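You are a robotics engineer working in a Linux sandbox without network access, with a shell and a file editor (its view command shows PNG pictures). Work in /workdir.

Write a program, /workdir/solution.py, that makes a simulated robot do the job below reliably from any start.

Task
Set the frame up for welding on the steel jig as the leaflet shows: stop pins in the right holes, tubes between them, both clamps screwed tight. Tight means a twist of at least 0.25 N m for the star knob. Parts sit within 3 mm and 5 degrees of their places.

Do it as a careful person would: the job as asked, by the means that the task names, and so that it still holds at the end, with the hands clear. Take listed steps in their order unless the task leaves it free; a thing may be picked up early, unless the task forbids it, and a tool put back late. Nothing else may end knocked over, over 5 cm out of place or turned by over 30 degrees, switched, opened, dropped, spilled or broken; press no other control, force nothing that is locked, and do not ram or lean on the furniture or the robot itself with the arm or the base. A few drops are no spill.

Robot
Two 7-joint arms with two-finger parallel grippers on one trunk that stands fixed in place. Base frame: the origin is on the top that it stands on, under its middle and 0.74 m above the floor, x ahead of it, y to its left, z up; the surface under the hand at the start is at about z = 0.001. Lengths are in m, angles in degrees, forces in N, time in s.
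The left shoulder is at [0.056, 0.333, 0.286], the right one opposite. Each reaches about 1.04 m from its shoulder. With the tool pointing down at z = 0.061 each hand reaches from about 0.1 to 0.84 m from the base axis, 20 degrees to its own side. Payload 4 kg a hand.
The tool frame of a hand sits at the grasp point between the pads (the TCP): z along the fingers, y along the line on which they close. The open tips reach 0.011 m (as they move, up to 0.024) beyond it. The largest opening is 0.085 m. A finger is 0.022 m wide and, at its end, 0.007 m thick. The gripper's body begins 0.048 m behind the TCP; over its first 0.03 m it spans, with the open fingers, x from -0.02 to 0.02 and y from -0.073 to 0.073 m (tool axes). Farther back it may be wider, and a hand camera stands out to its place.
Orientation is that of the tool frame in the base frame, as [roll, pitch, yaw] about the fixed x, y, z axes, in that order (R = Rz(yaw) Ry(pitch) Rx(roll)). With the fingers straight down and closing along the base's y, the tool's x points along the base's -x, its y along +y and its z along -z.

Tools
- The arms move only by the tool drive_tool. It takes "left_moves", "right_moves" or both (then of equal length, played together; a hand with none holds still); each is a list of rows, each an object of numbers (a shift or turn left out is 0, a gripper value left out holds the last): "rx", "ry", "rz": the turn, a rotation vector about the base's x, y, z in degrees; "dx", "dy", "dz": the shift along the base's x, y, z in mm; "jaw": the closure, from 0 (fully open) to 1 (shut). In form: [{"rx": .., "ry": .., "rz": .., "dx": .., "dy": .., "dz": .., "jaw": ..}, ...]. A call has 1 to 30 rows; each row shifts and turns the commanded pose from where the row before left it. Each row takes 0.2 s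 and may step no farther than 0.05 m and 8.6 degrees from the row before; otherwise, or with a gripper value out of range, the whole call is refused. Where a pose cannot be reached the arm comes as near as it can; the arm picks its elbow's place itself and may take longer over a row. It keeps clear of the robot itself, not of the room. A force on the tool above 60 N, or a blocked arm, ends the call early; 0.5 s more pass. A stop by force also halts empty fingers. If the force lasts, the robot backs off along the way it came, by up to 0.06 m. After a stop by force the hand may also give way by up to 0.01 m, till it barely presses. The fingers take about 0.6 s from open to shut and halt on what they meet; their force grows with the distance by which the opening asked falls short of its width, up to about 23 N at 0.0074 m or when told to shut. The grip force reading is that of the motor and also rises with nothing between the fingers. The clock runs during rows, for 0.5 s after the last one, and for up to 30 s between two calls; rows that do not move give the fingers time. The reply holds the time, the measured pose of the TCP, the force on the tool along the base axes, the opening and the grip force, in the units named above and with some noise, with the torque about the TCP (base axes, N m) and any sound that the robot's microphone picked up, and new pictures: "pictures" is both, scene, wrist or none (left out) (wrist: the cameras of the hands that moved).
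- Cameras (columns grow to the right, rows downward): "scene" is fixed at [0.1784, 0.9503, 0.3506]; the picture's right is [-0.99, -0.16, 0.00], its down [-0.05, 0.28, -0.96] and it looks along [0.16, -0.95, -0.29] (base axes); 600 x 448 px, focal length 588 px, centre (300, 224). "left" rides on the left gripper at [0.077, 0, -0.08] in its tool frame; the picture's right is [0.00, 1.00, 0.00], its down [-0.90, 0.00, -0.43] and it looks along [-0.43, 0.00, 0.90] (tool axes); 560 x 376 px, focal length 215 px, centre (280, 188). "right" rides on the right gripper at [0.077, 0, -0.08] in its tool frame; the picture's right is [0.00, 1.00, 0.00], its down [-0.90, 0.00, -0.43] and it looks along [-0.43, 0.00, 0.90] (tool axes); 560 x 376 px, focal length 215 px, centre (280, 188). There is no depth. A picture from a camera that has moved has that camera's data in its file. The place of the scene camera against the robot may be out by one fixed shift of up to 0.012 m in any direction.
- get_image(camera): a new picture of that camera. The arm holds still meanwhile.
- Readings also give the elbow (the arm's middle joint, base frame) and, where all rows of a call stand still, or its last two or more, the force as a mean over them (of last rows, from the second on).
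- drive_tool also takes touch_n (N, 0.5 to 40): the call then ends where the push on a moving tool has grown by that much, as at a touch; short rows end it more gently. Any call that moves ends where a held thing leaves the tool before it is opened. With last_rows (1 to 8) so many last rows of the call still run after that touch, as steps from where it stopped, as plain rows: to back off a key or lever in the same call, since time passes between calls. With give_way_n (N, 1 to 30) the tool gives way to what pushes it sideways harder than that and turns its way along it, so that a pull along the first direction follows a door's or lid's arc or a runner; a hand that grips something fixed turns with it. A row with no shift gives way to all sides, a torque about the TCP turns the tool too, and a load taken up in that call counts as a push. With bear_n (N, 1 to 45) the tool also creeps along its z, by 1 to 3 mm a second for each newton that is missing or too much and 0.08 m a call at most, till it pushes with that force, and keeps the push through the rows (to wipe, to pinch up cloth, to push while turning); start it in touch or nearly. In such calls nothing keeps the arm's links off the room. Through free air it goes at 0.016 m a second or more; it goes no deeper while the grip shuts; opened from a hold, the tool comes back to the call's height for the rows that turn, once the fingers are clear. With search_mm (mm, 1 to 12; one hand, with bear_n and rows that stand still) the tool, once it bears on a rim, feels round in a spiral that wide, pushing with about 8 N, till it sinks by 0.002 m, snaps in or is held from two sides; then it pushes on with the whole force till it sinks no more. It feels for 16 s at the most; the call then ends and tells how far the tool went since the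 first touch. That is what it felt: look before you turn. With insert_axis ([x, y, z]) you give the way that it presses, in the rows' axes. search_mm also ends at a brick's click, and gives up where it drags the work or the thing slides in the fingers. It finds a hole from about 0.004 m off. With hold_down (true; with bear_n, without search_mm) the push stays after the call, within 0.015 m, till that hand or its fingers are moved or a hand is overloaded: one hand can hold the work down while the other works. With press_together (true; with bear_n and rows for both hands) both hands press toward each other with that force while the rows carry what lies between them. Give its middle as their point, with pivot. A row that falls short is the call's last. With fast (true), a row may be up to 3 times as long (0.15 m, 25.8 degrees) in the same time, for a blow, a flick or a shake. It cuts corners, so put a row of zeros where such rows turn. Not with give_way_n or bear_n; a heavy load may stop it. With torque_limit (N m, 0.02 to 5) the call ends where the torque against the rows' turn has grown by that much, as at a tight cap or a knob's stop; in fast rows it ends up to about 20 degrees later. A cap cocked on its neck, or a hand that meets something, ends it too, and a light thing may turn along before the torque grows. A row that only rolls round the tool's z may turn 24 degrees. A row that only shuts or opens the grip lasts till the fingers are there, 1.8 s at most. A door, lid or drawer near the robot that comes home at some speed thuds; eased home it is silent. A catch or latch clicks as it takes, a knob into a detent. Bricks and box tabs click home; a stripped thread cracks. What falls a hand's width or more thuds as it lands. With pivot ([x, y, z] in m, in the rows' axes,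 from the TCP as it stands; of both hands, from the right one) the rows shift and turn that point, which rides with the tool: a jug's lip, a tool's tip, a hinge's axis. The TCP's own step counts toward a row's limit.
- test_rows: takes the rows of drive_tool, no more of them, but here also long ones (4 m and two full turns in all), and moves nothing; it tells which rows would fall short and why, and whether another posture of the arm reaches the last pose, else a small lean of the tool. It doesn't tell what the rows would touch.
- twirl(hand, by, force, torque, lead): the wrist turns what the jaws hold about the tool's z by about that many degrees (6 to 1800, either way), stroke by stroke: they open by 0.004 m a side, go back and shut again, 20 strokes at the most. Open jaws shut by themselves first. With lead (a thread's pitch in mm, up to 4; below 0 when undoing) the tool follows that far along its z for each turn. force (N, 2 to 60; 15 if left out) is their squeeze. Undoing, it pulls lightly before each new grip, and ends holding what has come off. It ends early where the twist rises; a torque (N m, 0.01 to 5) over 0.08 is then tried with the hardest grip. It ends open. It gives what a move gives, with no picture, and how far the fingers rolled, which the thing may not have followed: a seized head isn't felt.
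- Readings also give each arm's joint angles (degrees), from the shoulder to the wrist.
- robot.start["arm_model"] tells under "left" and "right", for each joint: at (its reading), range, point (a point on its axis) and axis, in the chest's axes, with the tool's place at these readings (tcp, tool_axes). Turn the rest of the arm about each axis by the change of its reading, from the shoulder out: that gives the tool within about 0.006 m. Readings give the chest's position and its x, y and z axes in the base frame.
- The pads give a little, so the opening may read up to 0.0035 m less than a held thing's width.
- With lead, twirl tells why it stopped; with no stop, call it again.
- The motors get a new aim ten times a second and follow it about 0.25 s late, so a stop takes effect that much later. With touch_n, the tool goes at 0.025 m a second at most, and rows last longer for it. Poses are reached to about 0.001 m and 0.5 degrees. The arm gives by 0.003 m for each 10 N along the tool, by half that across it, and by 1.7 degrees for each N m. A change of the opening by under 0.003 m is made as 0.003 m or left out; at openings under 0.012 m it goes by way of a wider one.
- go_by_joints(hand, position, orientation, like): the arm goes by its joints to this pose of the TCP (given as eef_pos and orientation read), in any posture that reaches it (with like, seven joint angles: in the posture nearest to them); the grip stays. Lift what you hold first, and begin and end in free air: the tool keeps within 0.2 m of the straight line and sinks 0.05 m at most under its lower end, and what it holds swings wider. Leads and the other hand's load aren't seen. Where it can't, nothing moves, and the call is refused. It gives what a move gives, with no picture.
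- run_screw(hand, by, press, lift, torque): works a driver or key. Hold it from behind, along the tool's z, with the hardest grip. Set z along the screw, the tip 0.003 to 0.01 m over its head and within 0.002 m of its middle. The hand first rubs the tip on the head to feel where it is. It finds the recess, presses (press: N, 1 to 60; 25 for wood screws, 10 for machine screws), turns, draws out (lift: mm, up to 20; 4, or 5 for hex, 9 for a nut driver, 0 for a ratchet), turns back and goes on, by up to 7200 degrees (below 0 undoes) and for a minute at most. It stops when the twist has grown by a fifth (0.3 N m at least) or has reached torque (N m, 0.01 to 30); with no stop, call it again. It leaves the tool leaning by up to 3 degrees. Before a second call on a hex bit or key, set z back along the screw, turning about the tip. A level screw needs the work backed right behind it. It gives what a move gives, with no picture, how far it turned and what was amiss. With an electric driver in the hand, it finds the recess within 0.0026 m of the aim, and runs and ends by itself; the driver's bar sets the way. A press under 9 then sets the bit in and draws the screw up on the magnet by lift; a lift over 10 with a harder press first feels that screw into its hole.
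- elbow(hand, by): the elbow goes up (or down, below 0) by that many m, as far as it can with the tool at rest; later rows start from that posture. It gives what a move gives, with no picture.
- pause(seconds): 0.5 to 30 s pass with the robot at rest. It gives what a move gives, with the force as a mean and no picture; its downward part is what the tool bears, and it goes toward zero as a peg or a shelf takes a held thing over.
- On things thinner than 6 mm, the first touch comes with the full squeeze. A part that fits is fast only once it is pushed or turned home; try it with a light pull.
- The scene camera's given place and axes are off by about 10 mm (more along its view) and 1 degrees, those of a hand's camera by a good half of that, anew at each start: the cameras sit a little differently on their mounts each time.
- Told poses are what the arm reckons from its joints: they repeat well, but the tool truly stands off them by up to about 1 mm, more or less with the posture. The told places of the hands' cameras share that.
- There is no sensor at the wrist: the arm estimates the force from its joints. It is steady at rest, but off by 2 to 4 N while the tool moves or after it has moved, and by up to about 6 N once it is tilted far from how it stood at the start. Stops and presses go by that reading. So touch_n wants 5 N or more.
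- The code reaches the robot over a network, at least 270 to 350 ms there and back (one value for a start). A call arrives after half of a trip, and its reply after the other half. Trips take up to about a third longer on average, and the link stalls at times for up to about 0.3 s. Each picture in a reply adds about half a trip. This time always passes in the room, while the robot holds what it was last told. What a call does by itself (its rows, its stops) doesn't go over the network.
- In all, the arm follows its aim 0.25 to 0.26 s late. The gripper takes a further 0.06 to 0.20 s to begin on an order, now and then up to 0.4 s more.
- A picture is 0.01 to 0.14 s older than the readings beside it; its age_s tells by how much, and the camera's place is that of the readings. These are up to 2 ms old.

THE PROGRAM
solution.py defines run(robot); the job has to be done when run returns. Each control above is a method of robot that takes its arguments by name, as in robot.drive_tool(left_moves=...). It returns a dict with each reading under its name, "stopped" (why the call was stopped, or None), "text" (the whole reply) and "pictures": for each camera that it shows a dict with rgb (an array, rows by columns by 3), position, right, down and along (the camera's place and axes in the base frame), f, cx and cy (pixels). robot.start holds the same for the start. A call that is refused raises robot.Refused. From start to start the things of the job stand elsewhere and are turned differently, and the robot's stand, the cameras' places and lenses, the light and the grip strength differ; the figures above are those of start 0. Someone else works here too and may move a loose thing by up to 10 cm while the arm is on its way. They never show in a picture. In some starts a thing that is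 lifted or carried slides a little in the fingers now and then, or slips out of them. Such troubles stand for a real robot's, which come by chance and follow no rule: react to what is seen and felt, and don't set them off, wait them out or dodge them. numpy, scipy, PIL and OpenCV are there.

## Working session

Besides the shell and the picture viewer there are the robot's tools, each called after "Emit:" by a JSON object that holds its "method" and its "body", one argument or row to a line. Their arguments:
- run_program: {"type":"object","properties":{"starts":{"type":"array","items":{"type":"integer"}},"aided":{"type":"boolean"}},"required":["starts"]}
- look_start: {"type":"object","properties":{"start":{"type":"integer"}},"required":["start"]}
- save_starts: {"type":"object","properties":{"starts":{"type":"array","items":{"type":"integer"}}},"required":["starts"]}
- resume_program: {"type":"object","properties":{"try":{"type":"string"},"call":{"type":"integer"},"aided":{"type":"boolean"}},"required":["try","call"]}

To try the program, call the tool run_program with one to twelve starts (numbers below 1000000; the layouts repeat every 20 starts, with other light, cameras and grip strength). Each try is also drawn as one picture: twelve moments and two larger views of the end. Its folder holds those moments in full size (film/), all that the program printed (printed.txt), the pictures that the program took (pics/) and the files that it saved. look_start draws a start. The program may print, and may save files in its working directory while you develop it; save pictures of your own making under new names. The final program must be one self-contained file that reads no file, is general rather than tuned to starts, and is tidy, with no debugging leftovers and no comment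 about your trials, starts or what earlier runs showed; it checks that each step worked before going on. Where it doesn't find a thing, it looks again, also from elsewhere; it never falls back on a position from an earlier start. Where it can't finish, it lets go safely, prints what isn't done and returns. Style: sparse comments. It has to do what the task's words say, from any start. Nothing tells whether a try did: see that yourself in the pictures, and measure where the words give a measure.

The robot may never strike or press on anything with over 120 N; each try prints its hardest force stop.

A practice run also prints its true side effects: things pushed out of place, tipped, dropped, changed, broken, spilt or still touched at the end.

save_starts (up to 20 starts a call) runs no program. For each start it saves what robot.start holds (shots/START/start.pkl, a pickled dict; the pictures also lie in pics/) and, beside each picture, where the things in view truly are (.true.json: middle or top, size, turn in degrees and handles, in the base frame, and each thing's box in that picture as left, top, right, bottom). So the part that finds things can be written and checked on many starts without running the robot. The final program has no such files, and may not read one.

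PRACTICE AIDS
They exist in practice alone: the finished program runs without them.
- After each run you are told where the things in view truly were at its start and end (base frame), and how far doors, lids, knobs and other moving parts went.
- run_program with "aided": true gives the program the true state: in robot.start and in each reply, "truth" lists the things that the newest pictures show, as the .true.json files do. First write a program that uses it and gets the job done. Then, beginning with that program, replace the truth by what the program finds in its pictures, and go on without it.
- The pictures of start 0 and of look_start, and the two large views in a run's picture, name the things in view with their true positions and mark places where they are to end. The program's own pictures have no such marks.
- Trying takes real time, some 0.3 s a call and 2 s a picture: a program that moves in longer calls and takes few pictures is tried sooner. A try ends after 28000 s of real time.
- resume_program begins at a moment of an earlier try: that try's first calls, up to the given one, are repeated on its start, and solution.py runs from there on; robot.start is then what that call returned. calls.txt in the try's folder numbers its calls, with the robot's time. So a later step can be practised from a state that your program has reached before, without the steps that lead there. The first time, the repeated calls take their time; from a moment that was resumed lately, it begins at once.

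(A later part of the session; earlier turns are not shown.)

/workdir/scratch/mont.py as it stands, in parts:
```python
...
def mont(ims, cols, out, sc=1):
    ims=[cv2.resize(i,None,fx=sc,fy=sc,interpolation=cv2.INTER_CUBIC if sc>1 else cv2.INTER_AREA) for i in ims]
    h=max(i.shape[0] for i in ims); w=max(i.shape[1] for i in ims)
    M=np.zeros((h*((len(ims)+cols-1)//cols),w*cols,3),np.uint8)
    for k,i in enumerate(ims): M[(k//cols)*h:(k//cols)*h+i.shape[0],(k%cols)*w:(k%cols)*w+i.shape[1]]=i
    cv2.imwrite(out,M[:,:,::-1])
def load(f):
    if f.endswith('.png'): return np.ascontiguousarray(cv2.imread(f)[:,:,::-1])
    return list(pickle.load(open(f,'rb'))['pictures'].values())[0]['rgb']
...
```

```bash
cd /workdir && cat build.sh && wc -l src/* && cat src/10_geometry.py src/20_vision.py
```

```text
#!/bin/sh
cd /workdir; cat src/[0-9]*.py > solution.py
[ -n "$1" ] && cat src/dev_$1.py >> solution.py
python3 -c "import ast;ast.parse(open('solution.py').read())" && wc -l solution.py
  119 src/10_geometry.py
  123 src/20_vision.py
  193 src/30_arm.py
  103 src/40_job.py
   37 src/dev_survey.py
  575 total
"""Sets the tube frame up on the welding jig: stop pins, tubes, clamp bars, star knobs."""
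import cv2
import numpy as np
from scipy import ndimage
from scipy.optimize import least_squares
from scipy.spatial.transform import Rotation

UP = np.array([0.0, 0.0, 1.0])
PLATE_Z, STUD_Z, RACK_Z = 0.035, 0.087, 0.026
HOLES = np.array([(0.05 * i, 0.05 * j, 0.0) for i in range(-2, 3) for j in range(-3, 4)
                  if (i, abs(j)) != (0, 1)])


def turn(axis, degrees):
    return Rotation.from_rotvec(np.radians(degrees) * np.asarray(axis, float)).as_matrix()


def pose(p=(0, 0, 0), yaw=0.0, R=None):
    T = np.eye(4)
    T[:3, :3] = turn(UP, yaw) if R is None else R
    T[:3, 3] = p
    return T


def inv(T):
    return pose(-T[:3, :3].T @ T[:3, 3], R=T[:3, :3].T)


def apply(T, points):
    return np.asarray(points, float) @ T[:3, :3].T + T[:3, 3]


def shifted(T, by):
    return pose(T[:3, 3] + by, R=T[:3, :3])


def twist(x):
    """A pose from a shift in m and a rotation vector in radians."""
    return pose(x[:3], R=Rotation.from_rotvec(x[3:6]).as_matrix())


def rotvec(R):
    return Rotation.from_matrix(R).as_rotvec(degrees=True)


def apart(A, B):
    """Distance in m and angle in degrees between two poses."""
    return np.linalg.norm(A[:3, 3] - B[:3, 3]), np.linalg.norm(rotvec(A[:3, :3] @ B[:3, :3].T))


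def unit(v):
    return v / np.maximum(np.linalg.norm(v, axis=-1, keepdims=True), 1e-9)


def wrap(degrees):
    return (degrees + 180) % 360 - 180


def heading(v):
    return np.degrees(np.arctan2(v[1], v[0]))


def tool_axes(yaw, lean=0.0):
    """Fingers down, the camera looking toward yaw; a positive lean lowers the camera."""
    return turn(UP, yaw) @ turn((0, 1, 0), 180 - lean)


def ring(radius, n):
    a = np.arange(n) * 2 * np.pi / n
    return radius * np.c_[np.cos(a), np.sin(a)]


def corners(low, high):
    return np.array([(x, y, z) for x in (low[0], high[0]) for y in (low[1], high[1])
                     for z in (low[2], high[2])], float)


class Box:
    """An obstacle: a box round a pose, rounded by a radius."""

    def __init__(self, T, half, radius=0.0):
        self.T, self.half, self.radius = T, np.array(half, float), radius

    @classmethod
    def rod(cls, a, b, radius):
        z = unit(b - a)
        x = unit(np.cross(z, (0.6, 0.8, 0.01)))
        return cls(pose((a + b) / 2, R=np.c_[x, np.cross(z, x), z]),
                   (0, 0, np.linalg.norm(b - a) / 2), radius)

    def distance(self, points):
        d = np.abs((points - self.T[:3, 3]) @ self.T[:3, :3]) - self.half
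        return np.linalg.norm(np.maximum(d, 0), axis=-1) + np.minimum(d.max(-1), 0) - self.radius

    def corners(self):
        return apply(self.T, corners(-self.half - self.radius, self.half + self.radius))


def clearance(balls, T, obstacles):
    """The least distance from balls (x, y, z, radius) carried by the poses T to the obstacles."""
    T = np.reshape(T, (-1, 4, 4))
    points = balls[:, :3] @ T[:, :3, :3].transpose(0, 2, 1) + T[:, None, :3, 3]
    return min((box.distance(points) - balls[:, 3]).min() for box in obstacles)


def tip_reach(gap):
    """How far the finger tips stand beyond the TCP at an opening."""
    return np.interp(gap, [0, 0.025, 0.042, 0.06, 0.085], [0.024, 0.0235, 0.0222, 0.019, 0.011])


def hand_balls(gap):
    tip, y = tip_reach(gap), gap / 2
    finger = [(x, y + 0.0035, tip - back, 0.0035) for x in (-0.0075, 0, 0.0075)
              for back in (0.0035, 0.013, 0.023, 0.033)]
    finger += [(0, y + 0.011, tip - 0.048, 0.014), (0, y + 0.018, tip - 0.064, 0.017),
               (0, 0.035 + gap / 4, -0.068, 0.02)]
    body = [(0, 0, -0.1, 0.042), (0, 0, -0.15, 0.047), (0, 0, -0.21, 0.048), (0, 0, -0.31, 0.06),
            (0.079, 0, -0.086, 0.026), (0.055, 0, -0.165, 0.04)]
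    return np.array(finger + [(x, -y, z, r) for x, y, z, r in finger] + body)


def sample(image, uv):
    """Bilinear samples of an image at any array of pixel places."""
    flat = np.reshape(uv, (-1, 2)).astype(np.float32)
    n = len(flat)
    flat = np.pad(flat, ((0, 1024 - n % 1024), (0, 0))).reshape(-1, 1024, 2)
    out = cv2.remap(image, flat, None, cv2.INTER_LINEAR, borderMode=cv2.BORDER_REPLICATE)
    return out.reshape(-1, *image.shape[2:])[:n].reshape(*np.shape(uv)[:-1], *image.shape[2:])


class View:
    """A picture of a hand camera, placed by the tool's pose and the camera's seat on the hand."""

    def __init__(self, picture, arm, bodies):
        self.rgb = np.asarray(picture['rgb'], np.float32)
        self.f, self.centre = picture['f'], np.array([picture['cx'], picture['cy']]) - 0.5
        self.arm, self.tool, self.gap, self.bodies = arm, arm.at, arm.gap, bodies
        self.seat(arm.eye)

    def seat(self, eye):
        self.T = self.tool @ eye
        self.p, self.R = self.T[:3, 3], self.T[:3, :3]

    def project(self, points):
        q = (points - self.p) @ self.R
        return q[..., :2] / np.maximum(q[..., 2:], 1e-3) * self.f + self.centre

    def rays(self, uv):
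        x = (uv - self.centre) / self.f
        return unit(np.concatenate([x, np.ones_like(x[..., :1])], -1) @ self.R.T)

    def onto(self, uv, z):
        d = self.rays(uv)
        return self.p + d * (z - self.p[2]) / np.minimum(d[..., 2:], -1e-3)

    def inside(self, uv, margin=2):
        size = np.array(self.rgb.shape[1::-1])
        return ((uv >= margin) & (uv <= size - 1 - margin)).all(-1)


def find_jig(view):
    """The pose of the hole pattern in one picture and the number of holes that agree with it."""
    cell, n = 0.0025, 400
    origin = view.p[:2] - cell * n / 2
    grid = np.stack(np.meshgrid(*[np.arange(n) * cell] * 2, indexing='ij'), -1) + origin
    uv = view.project(np.dstack([grid, np.full((n, n), PLATE_Z)]))
    grey = sample(view.rgb.mean(2), uv) + 5
    rim = np.zeros((15, 15), np.uint8)
    rim[tuple((7.5 + ring(5.6, 24)).astype(int).T)] = 1
    dark = 1 - cv2.blur(grey, (3, 3)) / cv2.erode(cv2.blur(grey, (2, 2)), rim)
    dark = cv2.dilate(np.clip(dark / 0.4, 0, 1) * view.inside(uv), np.ones((2, 2)))
    best = -1, None
    for yaw in np.arange(-30, 31, 1.5):
        steps = np.round(apply(pose(yaw=yaw), HOLES)[:, :2] / cell).astype(int)
        score = sum(dark[80 + i:n - 80 + i, 80 + j:n - 80 + j] for i, j in steps)
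        i, j = np.unravel_index(cv2.GaussianBlur(score, (0, 0), 1).argmax(), score.shape)
        if score[i, j] > best[0]:
            best = score[i, j], pose((*grid[i + 80, j + 80], PLATE_Z), yaw)
    return best[1], best[0]


def find_holes(view, jig, slack=0.0):
    """The holes that show whole: their places on the jig and their centres in the picture."""
    grey = view.rgb.mean(2)
    centres = apply(jig, HOLES)
    if slack:
        steps = np.arange(-slack, slack + 1e-6, 0.001)
        shifts = np.stack(np.meshgrid(steps, steps, [0]), -1).reshape(-1, 1, 3)
        seen = centres[view.inside(view.project(centres), 15)]
        darkness = sample(cv2.GaussianBlur(grey, (0, 0), 2), view.project(seen + shifts)).sum(1)
        centres = centres + shifts[darkness.argmin()]
    spokes = np.c_[ring(1, 24), np.zeros(24)]
    radii = np.arange(0.002, 0.0145, 0.0002)
    places, pixels = [], []
    for place, centre in zip(HOLES, centres):
        for _ in range(3):
            uv = view.project(centre + spokes[:, None] * radii[:, None])
            profile = sample(grey, uv)
            plate = np.median(profile[:, -8:], axis=1)
            level = np.median(plate)
            if (not view.inside(uv).all() or plate.std() > 0.15 * level or level < 25
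                    or np.percentile(profile[:, :10], 30) > 0.6 * level):
                break
            slope = ndimage.gaussian_filter1d(profile, 2, axis=1, order=1)
            last = len(radii) - 1 - (profile < 0.8 * plate[:, None])[:, ::-1].argmax(1)
            near = np.abs(np.arange(len(radii)) - last[:, None] + 1) <= 7
            rim = spokes[:, :2] * radii[np.where(near, slope, 0).argmax(1), None]
            weight = np.ones(24)
            for _ in range(4):
                A = np.c_[2 * rim, np.ones(24)] * weight[:, None]
                x = np.linalg.lstsq(A, (rim ** 2).sum(1) * weight, rcond=None)[0]
                radius = np.sqrt(max(x[2] + x[:2] @ x[:2], 0))
                error = np.linalg.norm(rim - x[:2], axis=1) - radius
                weight = 1 / np.hypot(1, error / 0.0003)
            centre = centre + np.r_[x[:2], 0]
        else:
            if 0.0062 < radius < 0.009 and np.percentile(np.abs(error), 80) < 0.0006:
                places.append(place)
                pixels.append(view.project(centre))
    return np.reshape(places, (-1, 3)), np.reshape(pixels, (-1, 2))


def calibrate(views, eye, jig):
    """The camera's seat on the hand and the jig's pose, from several views of the holes."""
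    def unpack(x):
        return eye @ twist(x[:6]), jig @ pose((x[6], x[7], 0), np.degrees(x[8]))

    def misfit(x):
        seat, plate = unpack(x)
        errors = [x[:6] * np.repeat((20, 10), 3)]
        for view, (places, pixels) in zip(views, holes):
            view.seat(seat)
            errors.append((view.onto(pixels, PLATE_Z) - apply(plate, places))[:, :2].ravel() * 1000)
        return np.concatenate(errors)

    for slack in (0.02, 0.0):
        holes = [find_holes(view, jig, slack) for view in views]
        fit = least_squares(misfit, np.zeros(9), loss='soft_l1', f_scale=0.4, x_scale=0.01)
        eye, jig = unpack(fit.x)
        misfit(np.zeros(9))
    good = sum(len(places) >= 6 for places, _ in holes) >= 3 and np.median(np.abs(fit.fun)) < 0.4
    return eye, jig, good
```

```bash
cd /workdir && cat src/30_arm.py src/40_job.py src/dev_survey.py
```

```text
class Trouble(Exception):
    """A step did not go as planned."""


class Lost(Trouble):
    """The held part has left the fingers."""


class Arm:
    UPPER, FORE, HAND = 0.4208, 0.3143, 0.3097
    FULL = 0.085

    def __init__(self, link, name):
        self.link, self.name = link, name
        self.side = 1 if name == 'left' else -1
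        model = link.reply['arm_model'][name]
        self.shoulder = np.array(link.reply['chest position']) + model['point'][0] * np.array([1, 1, 0])
        self.aim = self.at
        self.held = None
        picture = link.reply['pictures'][name]
        told = pose(picture['position'], R=np.c_[picture['right'], picture['down'], picture['along']])
        self.eye = inv(self.at) @ told
        self.eye[:3, :3] = Rotation.from_matrix(self.eye[:3, :3]).as_matrix()
        self.white = np.ones(3)
        self.jig = None

    def read(self, what):
        return self.link.reply[f'{self.name}_{what}']

    @property
    def at(self):
        R = Rotation.from_euler('xyz', self.read('orientation'), degrees=True).as_matrix()
        return pose(self.read('eef_pos'), R=R)

    @property
    def gap(self):
        return self.read('finger_gap')

    def column(self):
        return Box.rod(self.shoulder * [1, 1, 0], self.shoulder, 0.055)

    def links(self):
        T = self.at
        joints = [self.shoulder, np.array(self.read('elbow')), apply(T, (0, 0, -self.HAND)),
                  apply(T, (0, 0, -0.05))]
        return [Box.rod(a, b, r) for a, b, r in zip(joints, joints[1:], (0.065, 0.06, 0.09))]

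    def posture(self, T):
        """Stretch in m and the three wrist angles that a pose needs with the elbow up."""
        z = T[:3, 2]
        span = T[:3, 3] - self.HAND * z - self.shoulder
        stretch = np.linalg.norm(span)
        u, n = span / stretch, unit(np.array([-span[1], span[0], 0]))
        out = (self.UPPER ** 2 - self.FORE ** 2 + stretch ** 2) / (2 * stretch)
        rise = np.sqrt(max(self.UPPER ** 2 - out ** 2, 0))
        fore = unit((stretch - out) * u - rise * np.cross(u, n))
        hinge = unit(np.cross(fore, z) + 0.1 * n)
        swing = np.arctan2(np.cross(n, hinge) @ fore, n @ hinge)
        roll = np.arctan2(hinge @ T[:3, 0], -hinge @ T[:3, 1])
        return stretch, *np.degrees([swing, np.arccos(np.clip(fore @ z, -1, 1)), roll])

    def strain(self, T):
        """How awkward a pose is; infinite when it is out of reach."""
        stretch, swing, bend, roll = self.posture(T)
        if not 0.25 < stretch < 0.725 or bend > 112 or abs(swing) > 100 or abs(roll) > 165:
            return np.inf
        return (max(0.28 - stretch, 0) * 20 + max(stretch - 0.62, 0) * 15
                + max(abs(roll) - 120, 0) / 25 + max(abs(swing) - 45, 0) / 40)

    def roll(self):
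        """The present wrist roll, on the side of its stop where the last joint really is."""
        joint = -self.side * self.read('joint angles')[6]
        return joint + wrap(self.posture(self.aim)[3] - joint)

    def route(self, A, B, height, roll):
        """Poses from A up to a height, across and down to B that keep the wrist off its stop."""
        def split(T):
            tilt = np.cross(-UP, T[:3, 2])
            tilt = turn(unit(tilt), np.degrees(np.arccos(np.clip(-T[2, 2], -1, 1))))
            yaw = heading(-(tilt.T @ T[:3, 0]))
            return yaw, rotvec(tool_axes(yaw).T @ T[:3, :3])

        (yaw_a, tilt_a), (yaw_b, tilt_b) = split(A), split(B)
        a, b = (np.r_[T[:2, 3] - self.shoulder[:2]] for T in (A, B))
        swing = heading(b) - heading(a)
        lengths = np.linalg.norm([a, b], axis=1)
        best = None
        for winding in (0, 360, -360):
            spin = wrap(yaw_b - yaw_a) + winding
            across = []
            for s in np.linspace(0, 1, 3 + int(max(np.linalg.norm(b - a) / 0.06, abs(spin) / 24, abs(swing) / 15))):
                xy = a + s * (b - a)
                radius = max(np.linalg.norm(xy), min(np.interp(s, (0, 1), lengths), 0.28))
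                angle = heading(xy) if abs(swing) < 120 else heading(a) + s * swing
                tilt = Rotation.from_rotvec(tilt_a + s * (tilt_b - tilt_a), degrees=True).as_matrix()
                z = max(height, np.interp(s, (0, 1), (A[2, 3], B[2, 3])))
                across.append(pose(turn(UP, angle)[:, 0] * radius + np.r_[self.shoulder[:2], z],
                                   R=tool_axes(yaw_a + s * spin) @ tilt))
            rolls = np.unwrap([roll] + [self.posture(T)[3] for T in across], period=360)
            if best is None or abs(rolls[-1]) < best[0]:
                best = abs(rolls[-1]), across + [B]
            if best[0] < 180:
                break
        return best[1]

    @staticmethod
    def rows(start, path, step, angle):
        """Rows of at most step m and angle degrees that follow the path."""
        poses = [start] + list(path)
        moves = [(B[:3, 3] - A[:3, 3], rotvec(B[:3, :3] @ A[:3, :3].T)) for A, B in zip(poses, poses[1:])]
        rows = []
        for shift, spin in moves:
            need = max(np.linalg.norm(shift) / step, np.linalg.norm(spin) / angle)
            if need > 1e-4:
                n = int(np.ceil(need))
                rows += [np.r_[shift * 1000, spin] / n] * n
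        return rows

    @staticmethod
    def spelled(rows):
        return [dict(zip(('dx', 'dy', 'dz', 'rx', 'ry', 'rz'), map(float, row))) for row in rows]

    def reaches(self, path):
        keep = sorted(set(np.linspace(0, len(path) - 1, min(len(path), 30)).round().astype(int)))
        rows = self.rows(self.aim, [path[i] for i in keep], 9, 180) or [np.zeros(6)]
        try:
            return 'short' not in self.link.robot.test_rows(**{f'{self.name}_moves': self.spelled(rows)})['text']
        except self.link.robot.Refused:
            return False

    def drive(self, rows, gap=None, **options):
        """Plays rows; tells whether they ended early, at a touch."""
        for first in range(0, len(rows), 30):
            batch = rows[first:first + 30]
            moves = self.spelled(batch)
            if gap is not None:
                moves[0]['jaw'] = float(np.clip(1 - gap / self.FULL, 0, 1))
            start = self.aim
            reply = self.link.call('drive_tool', **{f'{self.name}_moves': moves}, **options)
            for row in batch:
                self.aim = pose(self.aim[:3, 3] + row[:3] / 1000,
                                R=Rotation.from_rotvec(row[3:], degrees=True).as_matrix() @ self.aim[:3, :3])
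            touched = 'as much as was asked' in (reply['stopped'] or '')
            if touched:
                way = unit(self.aim[:3, 3] - start[:3, 3])
                self.aim = shifted(start, way * (way @ (self.at[:3, 3] - start[:3, 3])))
            off, askew = apart(self.aim, self.at)
            if off > 0.002 or askew > 1.0 or (reply['stopped'] and not touched):
                self.aim = self.at
            if self.held and self.gap < self.held.kind.width - 0.008:
                raise Lost(f'the {self.held.kind.name} slipped out')
            if touched:
                return True
            if reply['stopped'] or off > 0.012 or askew > 6:
                raise Trouble(f'the {self.name} arm did not get there: {reply["stopped"]}')
        return False

    def move(self, path, step=0.048, gap=None, **options):
        path = np.reshape(path, (-1, 4, 4))
        return self.drive(self.rows(self.aim, path, step, 8.4) or [np.zeros(6)], gap, **options)

    def grip(self, gap):
        self.drive([np.zeros(6)], gap)

    def look(self):
        self.drive([np.zeros(6)], pictures='wrist')
        return self.view()

    def view(self):
        return View(self.link.reply['pictures'][self.name], self, self.link.bodies(self))


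class Link:
    """The robot, its newest readings and its two arms."""

    def __init__(self, robot):
        self.robot, self.reply = robot, robot.start
        self.arms = [Arm(self, 'right'), Arm(self, 'left')]

    def call(self, tool, **arguments):
        self.reply = getattr(self.robot, tool)(**arguments)
        return self.reply

    def other(self, arm):
        return self.arms[arm is self.arms[0]]

    def bodies(self, arm):
        """The parts of the robot that this arm's hand may meet."""
        mast = [Box.rod(np.zeros(3), UP * 0.06, 0.055), Box(pose((0, 0, 0.085)), (0.11, 0.05, 0.025)),
                Box.rod(UP * 0.1, np.array([-0.17, 0, 0.8]), 0.03)]
        return mast + [a.column() for a in self.arms] + self.other(arm).links()


class Job:
    def __init__(self, robot):
        self.link = Link(robot)
        self.arms = self.link.arms
        self.jig = None
        self.parts = []

    def fixtures(self):
        """The bench, the jig with its studs, the leaflet stands and the wall behind them."""
        boxes = [Box(pose((0, 0, -0.5)), (3, 3, 0.5))]
        if self.jig is not None:
            jig, slope = self.jig, turn((0, 1, 0), 27)
            boxes += [Box(jig @ pose((0, 0, -0.0175)), (0.125, 0.175, 0.0175))]
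            boxes += [Box(jig @ pose((0, y, 0)), (0.004, 0.004, STUD_Z - PLATE_Z)) for y in (-0.05, 0.05)]
            boxes += [Box(jig @ pose((0.15, y, -PLATE_Z), R=slope) @ pose((0.1, 0, 0.14)), (0.1, 0.24, 0.16))
                      for y in (0, 0.8)]
            boxes += [Box(jig @ pose((0.92, 0, 0)), (0.5, 3, 3))]
        return boxes

    def obstacles(self, arm, without=()):
        return self.fixtures() + self.link.bodies(arm)

    def way(self, arm, A, B, roll, balls, obstacles):
        """The lowest route from A to B that passes everything, or None."""
        for height in np.arange(min(A[2, 3], B[2, 3]), 0.42, 0.015):
            path = arm.route(A, B, height, roll)
            across = [T for P, Q in zip(path[:-2], path[1:-1]) for T in (P, (P + Q) / 2, Q)]
            if (clearance(balls, across, obstacles) > 0.006
                    and all(0.247 < arm.posture(T)[0] < 0.73 for T in path)):
                return path
        return None

    def travel(self, arm, T, gap=None):
        balls = np.vstack([hand_balls(g) for g in (arm.gap, gap or arm.gap)])
        path = self.way(arm, arm.aim, T, arm.roll(), balls, self.obstacles(arm))
        if path is None or not arm.reaches(path):
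            return False
        arm.move(path, gap=gap)
        return True

    def rest_pose(self, arm):
        azimuth = arm.side * 55
        return pose(arm.shoulder * [1, 1, 0] + turn(UP, azimuth) @ (0.34, 0, 0.33), R=tool_axes(azimuth + 180 - arm.side * 90))

    def park(self, arm):
        if apart(arm.aim, self.rest_pose(arm))[0] > 0.02 and not self.travel(arm, self.rest_pose(arm), Arm.FULL):
            raise Trouble(f'the {arm.name} arm cannot get out of the way')

    def viewpoints(self, arm, point, distance):
        """Tool poses that show a point from about straight above, the handiest first."""
        options = []
        obstacles, balls, roll = self.obstacles(arm), hand_balls(Arm.FULL), arm.roll()
        for yaw in range(0, 360, 30):
            for lean in (0, -15):
                for slant in (lean, lean + 12, lean + 26):
                    R = tool_axes(yaw, lean)
                    camera = point - distance * tool_axes(yaw, slant)[:, 2]
                    T = pose(camera - R @ arm.eye[:3, 3], R=R)
                    cost = arm.strain(T)
                    if cost < np.inf and clearance(balls, T, obstacles) > 0.02:
                        options.append((cost + abs(slant) / 12 + abs(arm.posture(T)[3] - roll) / 120, T))
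        return sorted(options, key=lambda option: option[0])

    def look_at(self, point, distance, arms=None):
        options = [(cost + 1.5 * np.linalg.norm(T[:3, 3] - arm.aim[:3, 3]), arm, T) for arm in arms or self.arms
                   for cost, T in self.viewpoints(arm, np.asarray(point, float), distance)[:4]]
        for _, arm, T in sorted(options, key=lambda option: option[0]):
            self.park(self.link.other(arm))
            if self.travel(arm, T, Arm.FULL):
                return arm.look()
        return None

    def find_the_jig(self):
        jig, count = max((find_jig(arm.view()) for arm in self.arms), key=lambda found: found[1])
        for arm in self.arms:
            arm.move(pose((min(arm.aim[0, 3], 0.38), arm.aim[1, 3], 0.36), R=arm.aim[:3, :3]))
        tries = [jig[:3, 3]] + [np.array([0.35, y, PLATE_Z]) for y in (0, -0.25, 0.25)]
        for point in tries:
            view = self.look_at(np.minimum(point, (0.42, 1, 1)), 0.42)
            if view:
                jig, count = find_jig(view)
                if count > 26:
                    self.jig = jig
                    return
        raise Trouble('the jig was not found')

    def calibrate(self, arm):
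        self.park(self.link.other(arm))
        views = []
        way_out = self.jig[:3, 3] - arm.shoulder
        azimuth, side = heading(way_out), np.sign(arm.roll())
        for roll, height, back in ((130, 0.2, 0.06), (70, 0.15, 0.0), (0, 0.22, 0.0), (-70, 0.15, 0.08), (-120, 0.2, 0.02)):
            radius = np.clip(np.linalg.norm(way_out[:2]) - back, 0.3, 0.66)
            T = pose(arm.shoulder * [1, 1, 0] + turn(UP, azimuth) @ (radius, 0, height), R=tool_axes(azimuth + 180 + side * roll))
            if self.travel(arm, T, Arm.FULL):
                views.append(arm.look())
        eye, jig, good = calibrate(views, arm.eye, self.jig)
        if not good:
            raise Trouble(f'the {arm.name} camera could not be set by the jig')
        arm.eye, arm.jig, self.jig = eye, jig, jig
        return views


import pickle, time
class Rec:
    def __init__(s, robot):
        s._r = robot; s.start = robot.start; s.Refused = robot.Refused; s.n = 0
    def __getattr__(s, name):
        def call(**kw):
            r = getattr(s._r, name)(**kw); s.n += 1
            extra = [l for l in r['text'].split('\n') if not l.startswith(('left_', 'right_', 'chest', 'clock', 'right joints', 'left joints', 'taken', 'stops so'))]
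            if name == 'test_rows' and 'short' in r['text'] or name != 'test_rows' and extra: print('  #', s.n, name, str(extra)[:300])
            return r
        return call
def dump(view, tag, job):
    job.k = getattr(job, 'k', 0) + 1
    pickle.dump(dict(rgb=view.rgb.astype(np.uint8), f=view.f, centre=view.centre, tool=view.tool, gap=view.gap, eye=view.arm.eye, arm=view.arm.name, jig=view.arm.jig,
                     bodies=[(b.T, b.half, b.radius) for b in view.bodies], truth=job.link.reply.get('truth')), open(f'v{job.k:03d}_{tag}.pkl', 'wb'))
def run(robot):
    np.set_printoptions(precision=4, suppress=True)
    job = Job(Rec(robot))
    job.find_the_jig()
    print('jig', job.jig[:3, 3], heading(job.jig[:, 0]))
    for arm in sorted(job.arms, key=lambda a: a.aim[1, 3] * a.side):
        e0 = arm.eye
        views = job.calibrate(arm)
        d = inv(e0) @ arm.eye
        print(arm.name, len(views), 'jig', arm.jig[:3, 3], round(heading(arm.jig[:, 0]), 2), 'eye', d[:3, 3] * 1000, rotvec(d[:3, :3]), arm.read('joint angles'))
        out = []
        for v in views:
            dump(v, 'cal', job)
            pl, px = find_holes(v, arm.jig)
            out.append((len(pl), *((v.onto(px, PLATE_Z) - apply(arm.jig, pl))[:, :2].mean(0) * 1000).round(2).tolist()))
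        print('   ', out)
    for x, y in ((0, 0.3), (0.18, 0.4), (-0.2, 0.4), (-0.22, 0.15), (-0.22, -0.15), (0.05, -0.33), (-0.18, -0.4), (-0.4, -0.35)):
        v = job.look_at(apply(job.jig, (x, y, -PLATE_Z)), 0.36)
        print('survey', x, y, v and (v.arm.name, v.p, v.arm.read('joint angles'), job.link.reply['clock']))
        if v: dump(v, 'survey', job)
```

```bash
cd /workdir && ls runs runs/007_start6 runs/007_start6/pics && cat runs/007_start6/printed.txt | cut -c1-400 | head -60; cat runs/007_start6/calls.txt | cut -c1-250
```

```text
runs:
002_start0
003_start0
004_start0
005_start0
006_start0
007_start0
007_start1
007_start6
007_start9

runs/007_start6:
calls.txt
film
film.png
pics
printed.txt
solution.py

runs/007_start6/pics:
000_left.json
000_left.png
000_right.json
000_right.png
000_scene.json
000_scene.png
008_right.json
008_right.png
012_right.json
012_right.png
015_right.json
015_right.png
022_left.json
022_left.png
Traceback (most recent call last):
  File "solution.py", line 559, in run
    job.find_the_jig()
    ~~~~~~~~~~~~~~~~^^
  File "solution.py", line 522, in find_the_jig
    raise Trouble('the jig was not found')
<run_path>.Trouble: the jig was not found
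1 1.4 s drive_tool
2 2.6 s drive_tool
3 3.0 s test_rows
4 8.6 s drive_tool
5 8.9 s test_rows
6 11.3 s drive_tool
7 12.3 s drive_tool
8 12.9 s test_rows
9 14.3 s drive_tool
10 15.3 s drive_tool
11 15.8 s test_rows
12 18.5 s drive_tool
13 20.3 s drive_tool
14 20.9 s test_rows
15 24.8 s drive_tool
16 25.1 s test_rows
17 28.4 s drive_tool
18 29.4 s drive_tool
```

```bash
cd /workdir && python3 scratch/mont.py 3 1 runs/007_start6/pics/008_right.png runs/007_start6/pics/012_right.png runs/007_start6/pics/015_right.png runs/007_start6/pics/022_left.png runs/007_start6/pics/000_right.png runs/007_start6/pics/000_scene.png; cat scratch/t1.py; cat scratch/mont.py
```

```text
import pickle, time, sys
sys.path.insert(0,'.')
from solution import *
class Fake:
    Refused=Exception
    def __init__(s,d): s.start=d
for s in range(20):
    d=pickle.load(open(f'shots/{s}/start.pkl','rb')); j=Job(Fake(d))
    t=time.time(); out=[find_jig(a.view()) for a in j.arms]
    print(s,[(o[0][:2,3].round(3).tolist(),round(heading(o[0][:,0])),round(float(o[1]),1)) for o in out],[ (round(a.roll()),a.read('joint angles')[6]) for a in j.arms],round(time.time()-t,2))
import sys, pickle, numpy as np, cv2, glob
def mont(ims, cols, out, sc=1):
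    ims=[cv2.resize(i,None,fx=sc,fy=sc,interpolation=cv2.INTER_CUBIC if sc>1 else cv2.INTER_AREA) for i in ims]
    h=max(i.shape[0] for i in ims); w=max(i.shape[1] for i in ims)
    M=np.zeros((h*((len(ims)+cols-1)//cols),w*cols,3),np.uint8)
    for k,i in enumerate(ims): M[(k//cols)*h:(k//cols)*h+i.shape[0],(k%cols)*w:(k%cols)*w+i.shape[1]]=i
    cv2.imwrite(out,M[:,:,::-1])
def load(f):
    if f.endswith('.png'): return np.ascontiguousarray(cv2.imread(f)[:,:,::-1])
    return list(pickle.load(open(f,'rb'))['pictures'].values())[0]['rgb']
if __name__=='__main__':
    mont([load(f) for f in sys.argv[3:]], int(sys.argv[1]), 'scratch/v.png', float(sys.argv[2]))
```

View /workdir/scratch/v.png

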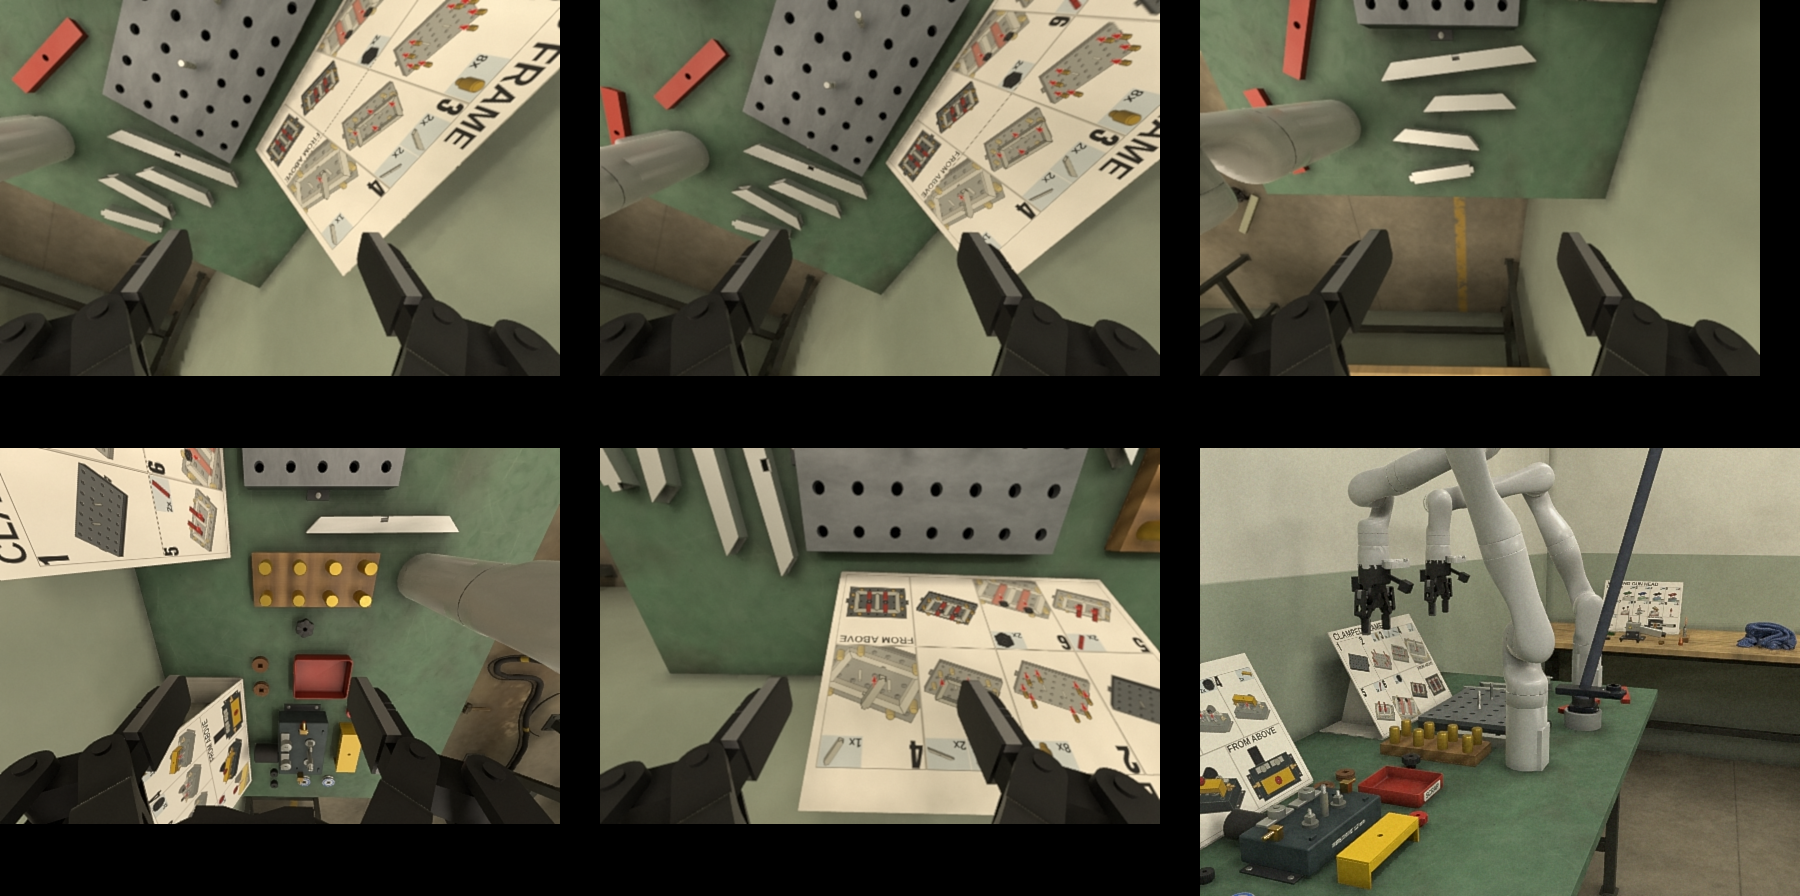

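```bash
cd /workdir && ls runs/007_start0/*.pkl; cat runs/007_start0/printed.txt | cut -c1-330 | head -40; python3 - <<'E'
import pickle,glob,sys
sys.path.insert(0,'scratch')
from mont import mont
fs=sorted(glob.glob('runs/007_start0/v*survey.pkl'))+sorted(glob.glob('runs/007_start0/v*cal.pkl'))[:2]
mont([pickle.load(open(f,'rb'))['rgb'] for f in fs][:9],3,'scratch/v.png',1)
E
```

```text
runs/007_start0/v001_cal.pkl
runs/007_start0/v002_cal.pkl
runs/007_start0/v003_cal.pkl
runs/007_start0/v004_cal.pkl
runs/007_start0/v005_cal.pkl
runs/007_start0/v006_cal.pkl
runs/007_start0/v007_cal.pkl
runs/007_start0/v008_cal.pkl
runs/007_start0/v009_cal.pkl
runs/007_start0/v010_cal.pkl
runs/007_start0/v011_survey.pkl
runs/007_start0/v012_survey.pkl
runs/007_start0/v013_survey.pkl
runs/007_start0/v014_survey.pkl
runs/007_start0/v015_survey.pkl
runs/007_start0/v016_survey.pkl
runs/007_start0/v017_survey.pkl
runs/007_start0/v018_survey.pkl
jig [0.3819 0.0036 0.035 ] -1.5000000000000002
right 5 jig [0.3811 0.0049 0.035 ] -0.05 eye [ 7.5986 -1.732   2.5657] [-0.0154 -0.3829 -0.0716] [86.0, 34.9, 63.4, 97.9, -33.3, 68.3, -87.8]
    [(31, -0.01, -0.04), (25, -0.02, 0.01), (30, 0.06, 0.06), (23, -0.13, -0.1), (29, 0.06, 0.05)]
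left 5 jig [0.3822 0.0042 0.035 ] 0.47 eye [-0.5984 -4.4529 -3.2418] [-0.3436  0.4415 -0.618 ] [45.1, 23.3, 0.1, 97.9, -0.1, 58.7, -119.6]
    [(31, -0.02, -0.16), (27, 0.05, -0.01), (30, -0.21, -0.0), (25, -0.03, 0.11), (29, 0.21, 0.07)]
survey 0 0.3 ('left', array([0.3794, 0.3056, 0.3602]), [27.4, 5.8, 9.9, 105.8, -0.8, 68.2, -107.0], 74.3)
survey 0.18 0.4 ('left', array([0.5592, 0.4067, 0.3601]), [10.1, 27.4, 15.6, 76.2, -7.2, 77.2, -84.4], 78.2)
survey -0.2 0.4 ('left', array([0.1782, 0.4028, 0.359 ]), [14.6, -20.1, 10.1, 127.2, 3.5, 72.6, -126.5], 83.8)
survey -0.22 0.15 ('left', array([0.1603, 0.1529, 0.3597]), [48.9, -10.7, -26.6, 120.1, -5.1, 69.6, -103.5], 89.3)
survey -0.22 -0.15 ('left', array([ 0.1632, -0.147 ,  0.3598]), [69.7, 33.5, -30.5, 70.1, 16.4, 80.5, -128.8], 93.7)
survey 0.05 -0.33 ('right', array([ 0.4364, -0.325 ,  0.3594]), [114.6, -50.0, 74.7, 100.4, 47.8, 95.0, 47.3], 106.1)
survey -0.18 -0.4 ('right', array([ 0.2061, -0.3967,  0.3596]), [49.9, -47.4, 39.3, 126.9, 27.9, 92.9, 40.5], 110.9)
survey -0.4 -0.35 ('right', array([-0.0139, -0.3491,  0.3595]), [155.5, -26.9, 0.9, 129.6, 0.4, 77.1, 145.0], 119.6)
```

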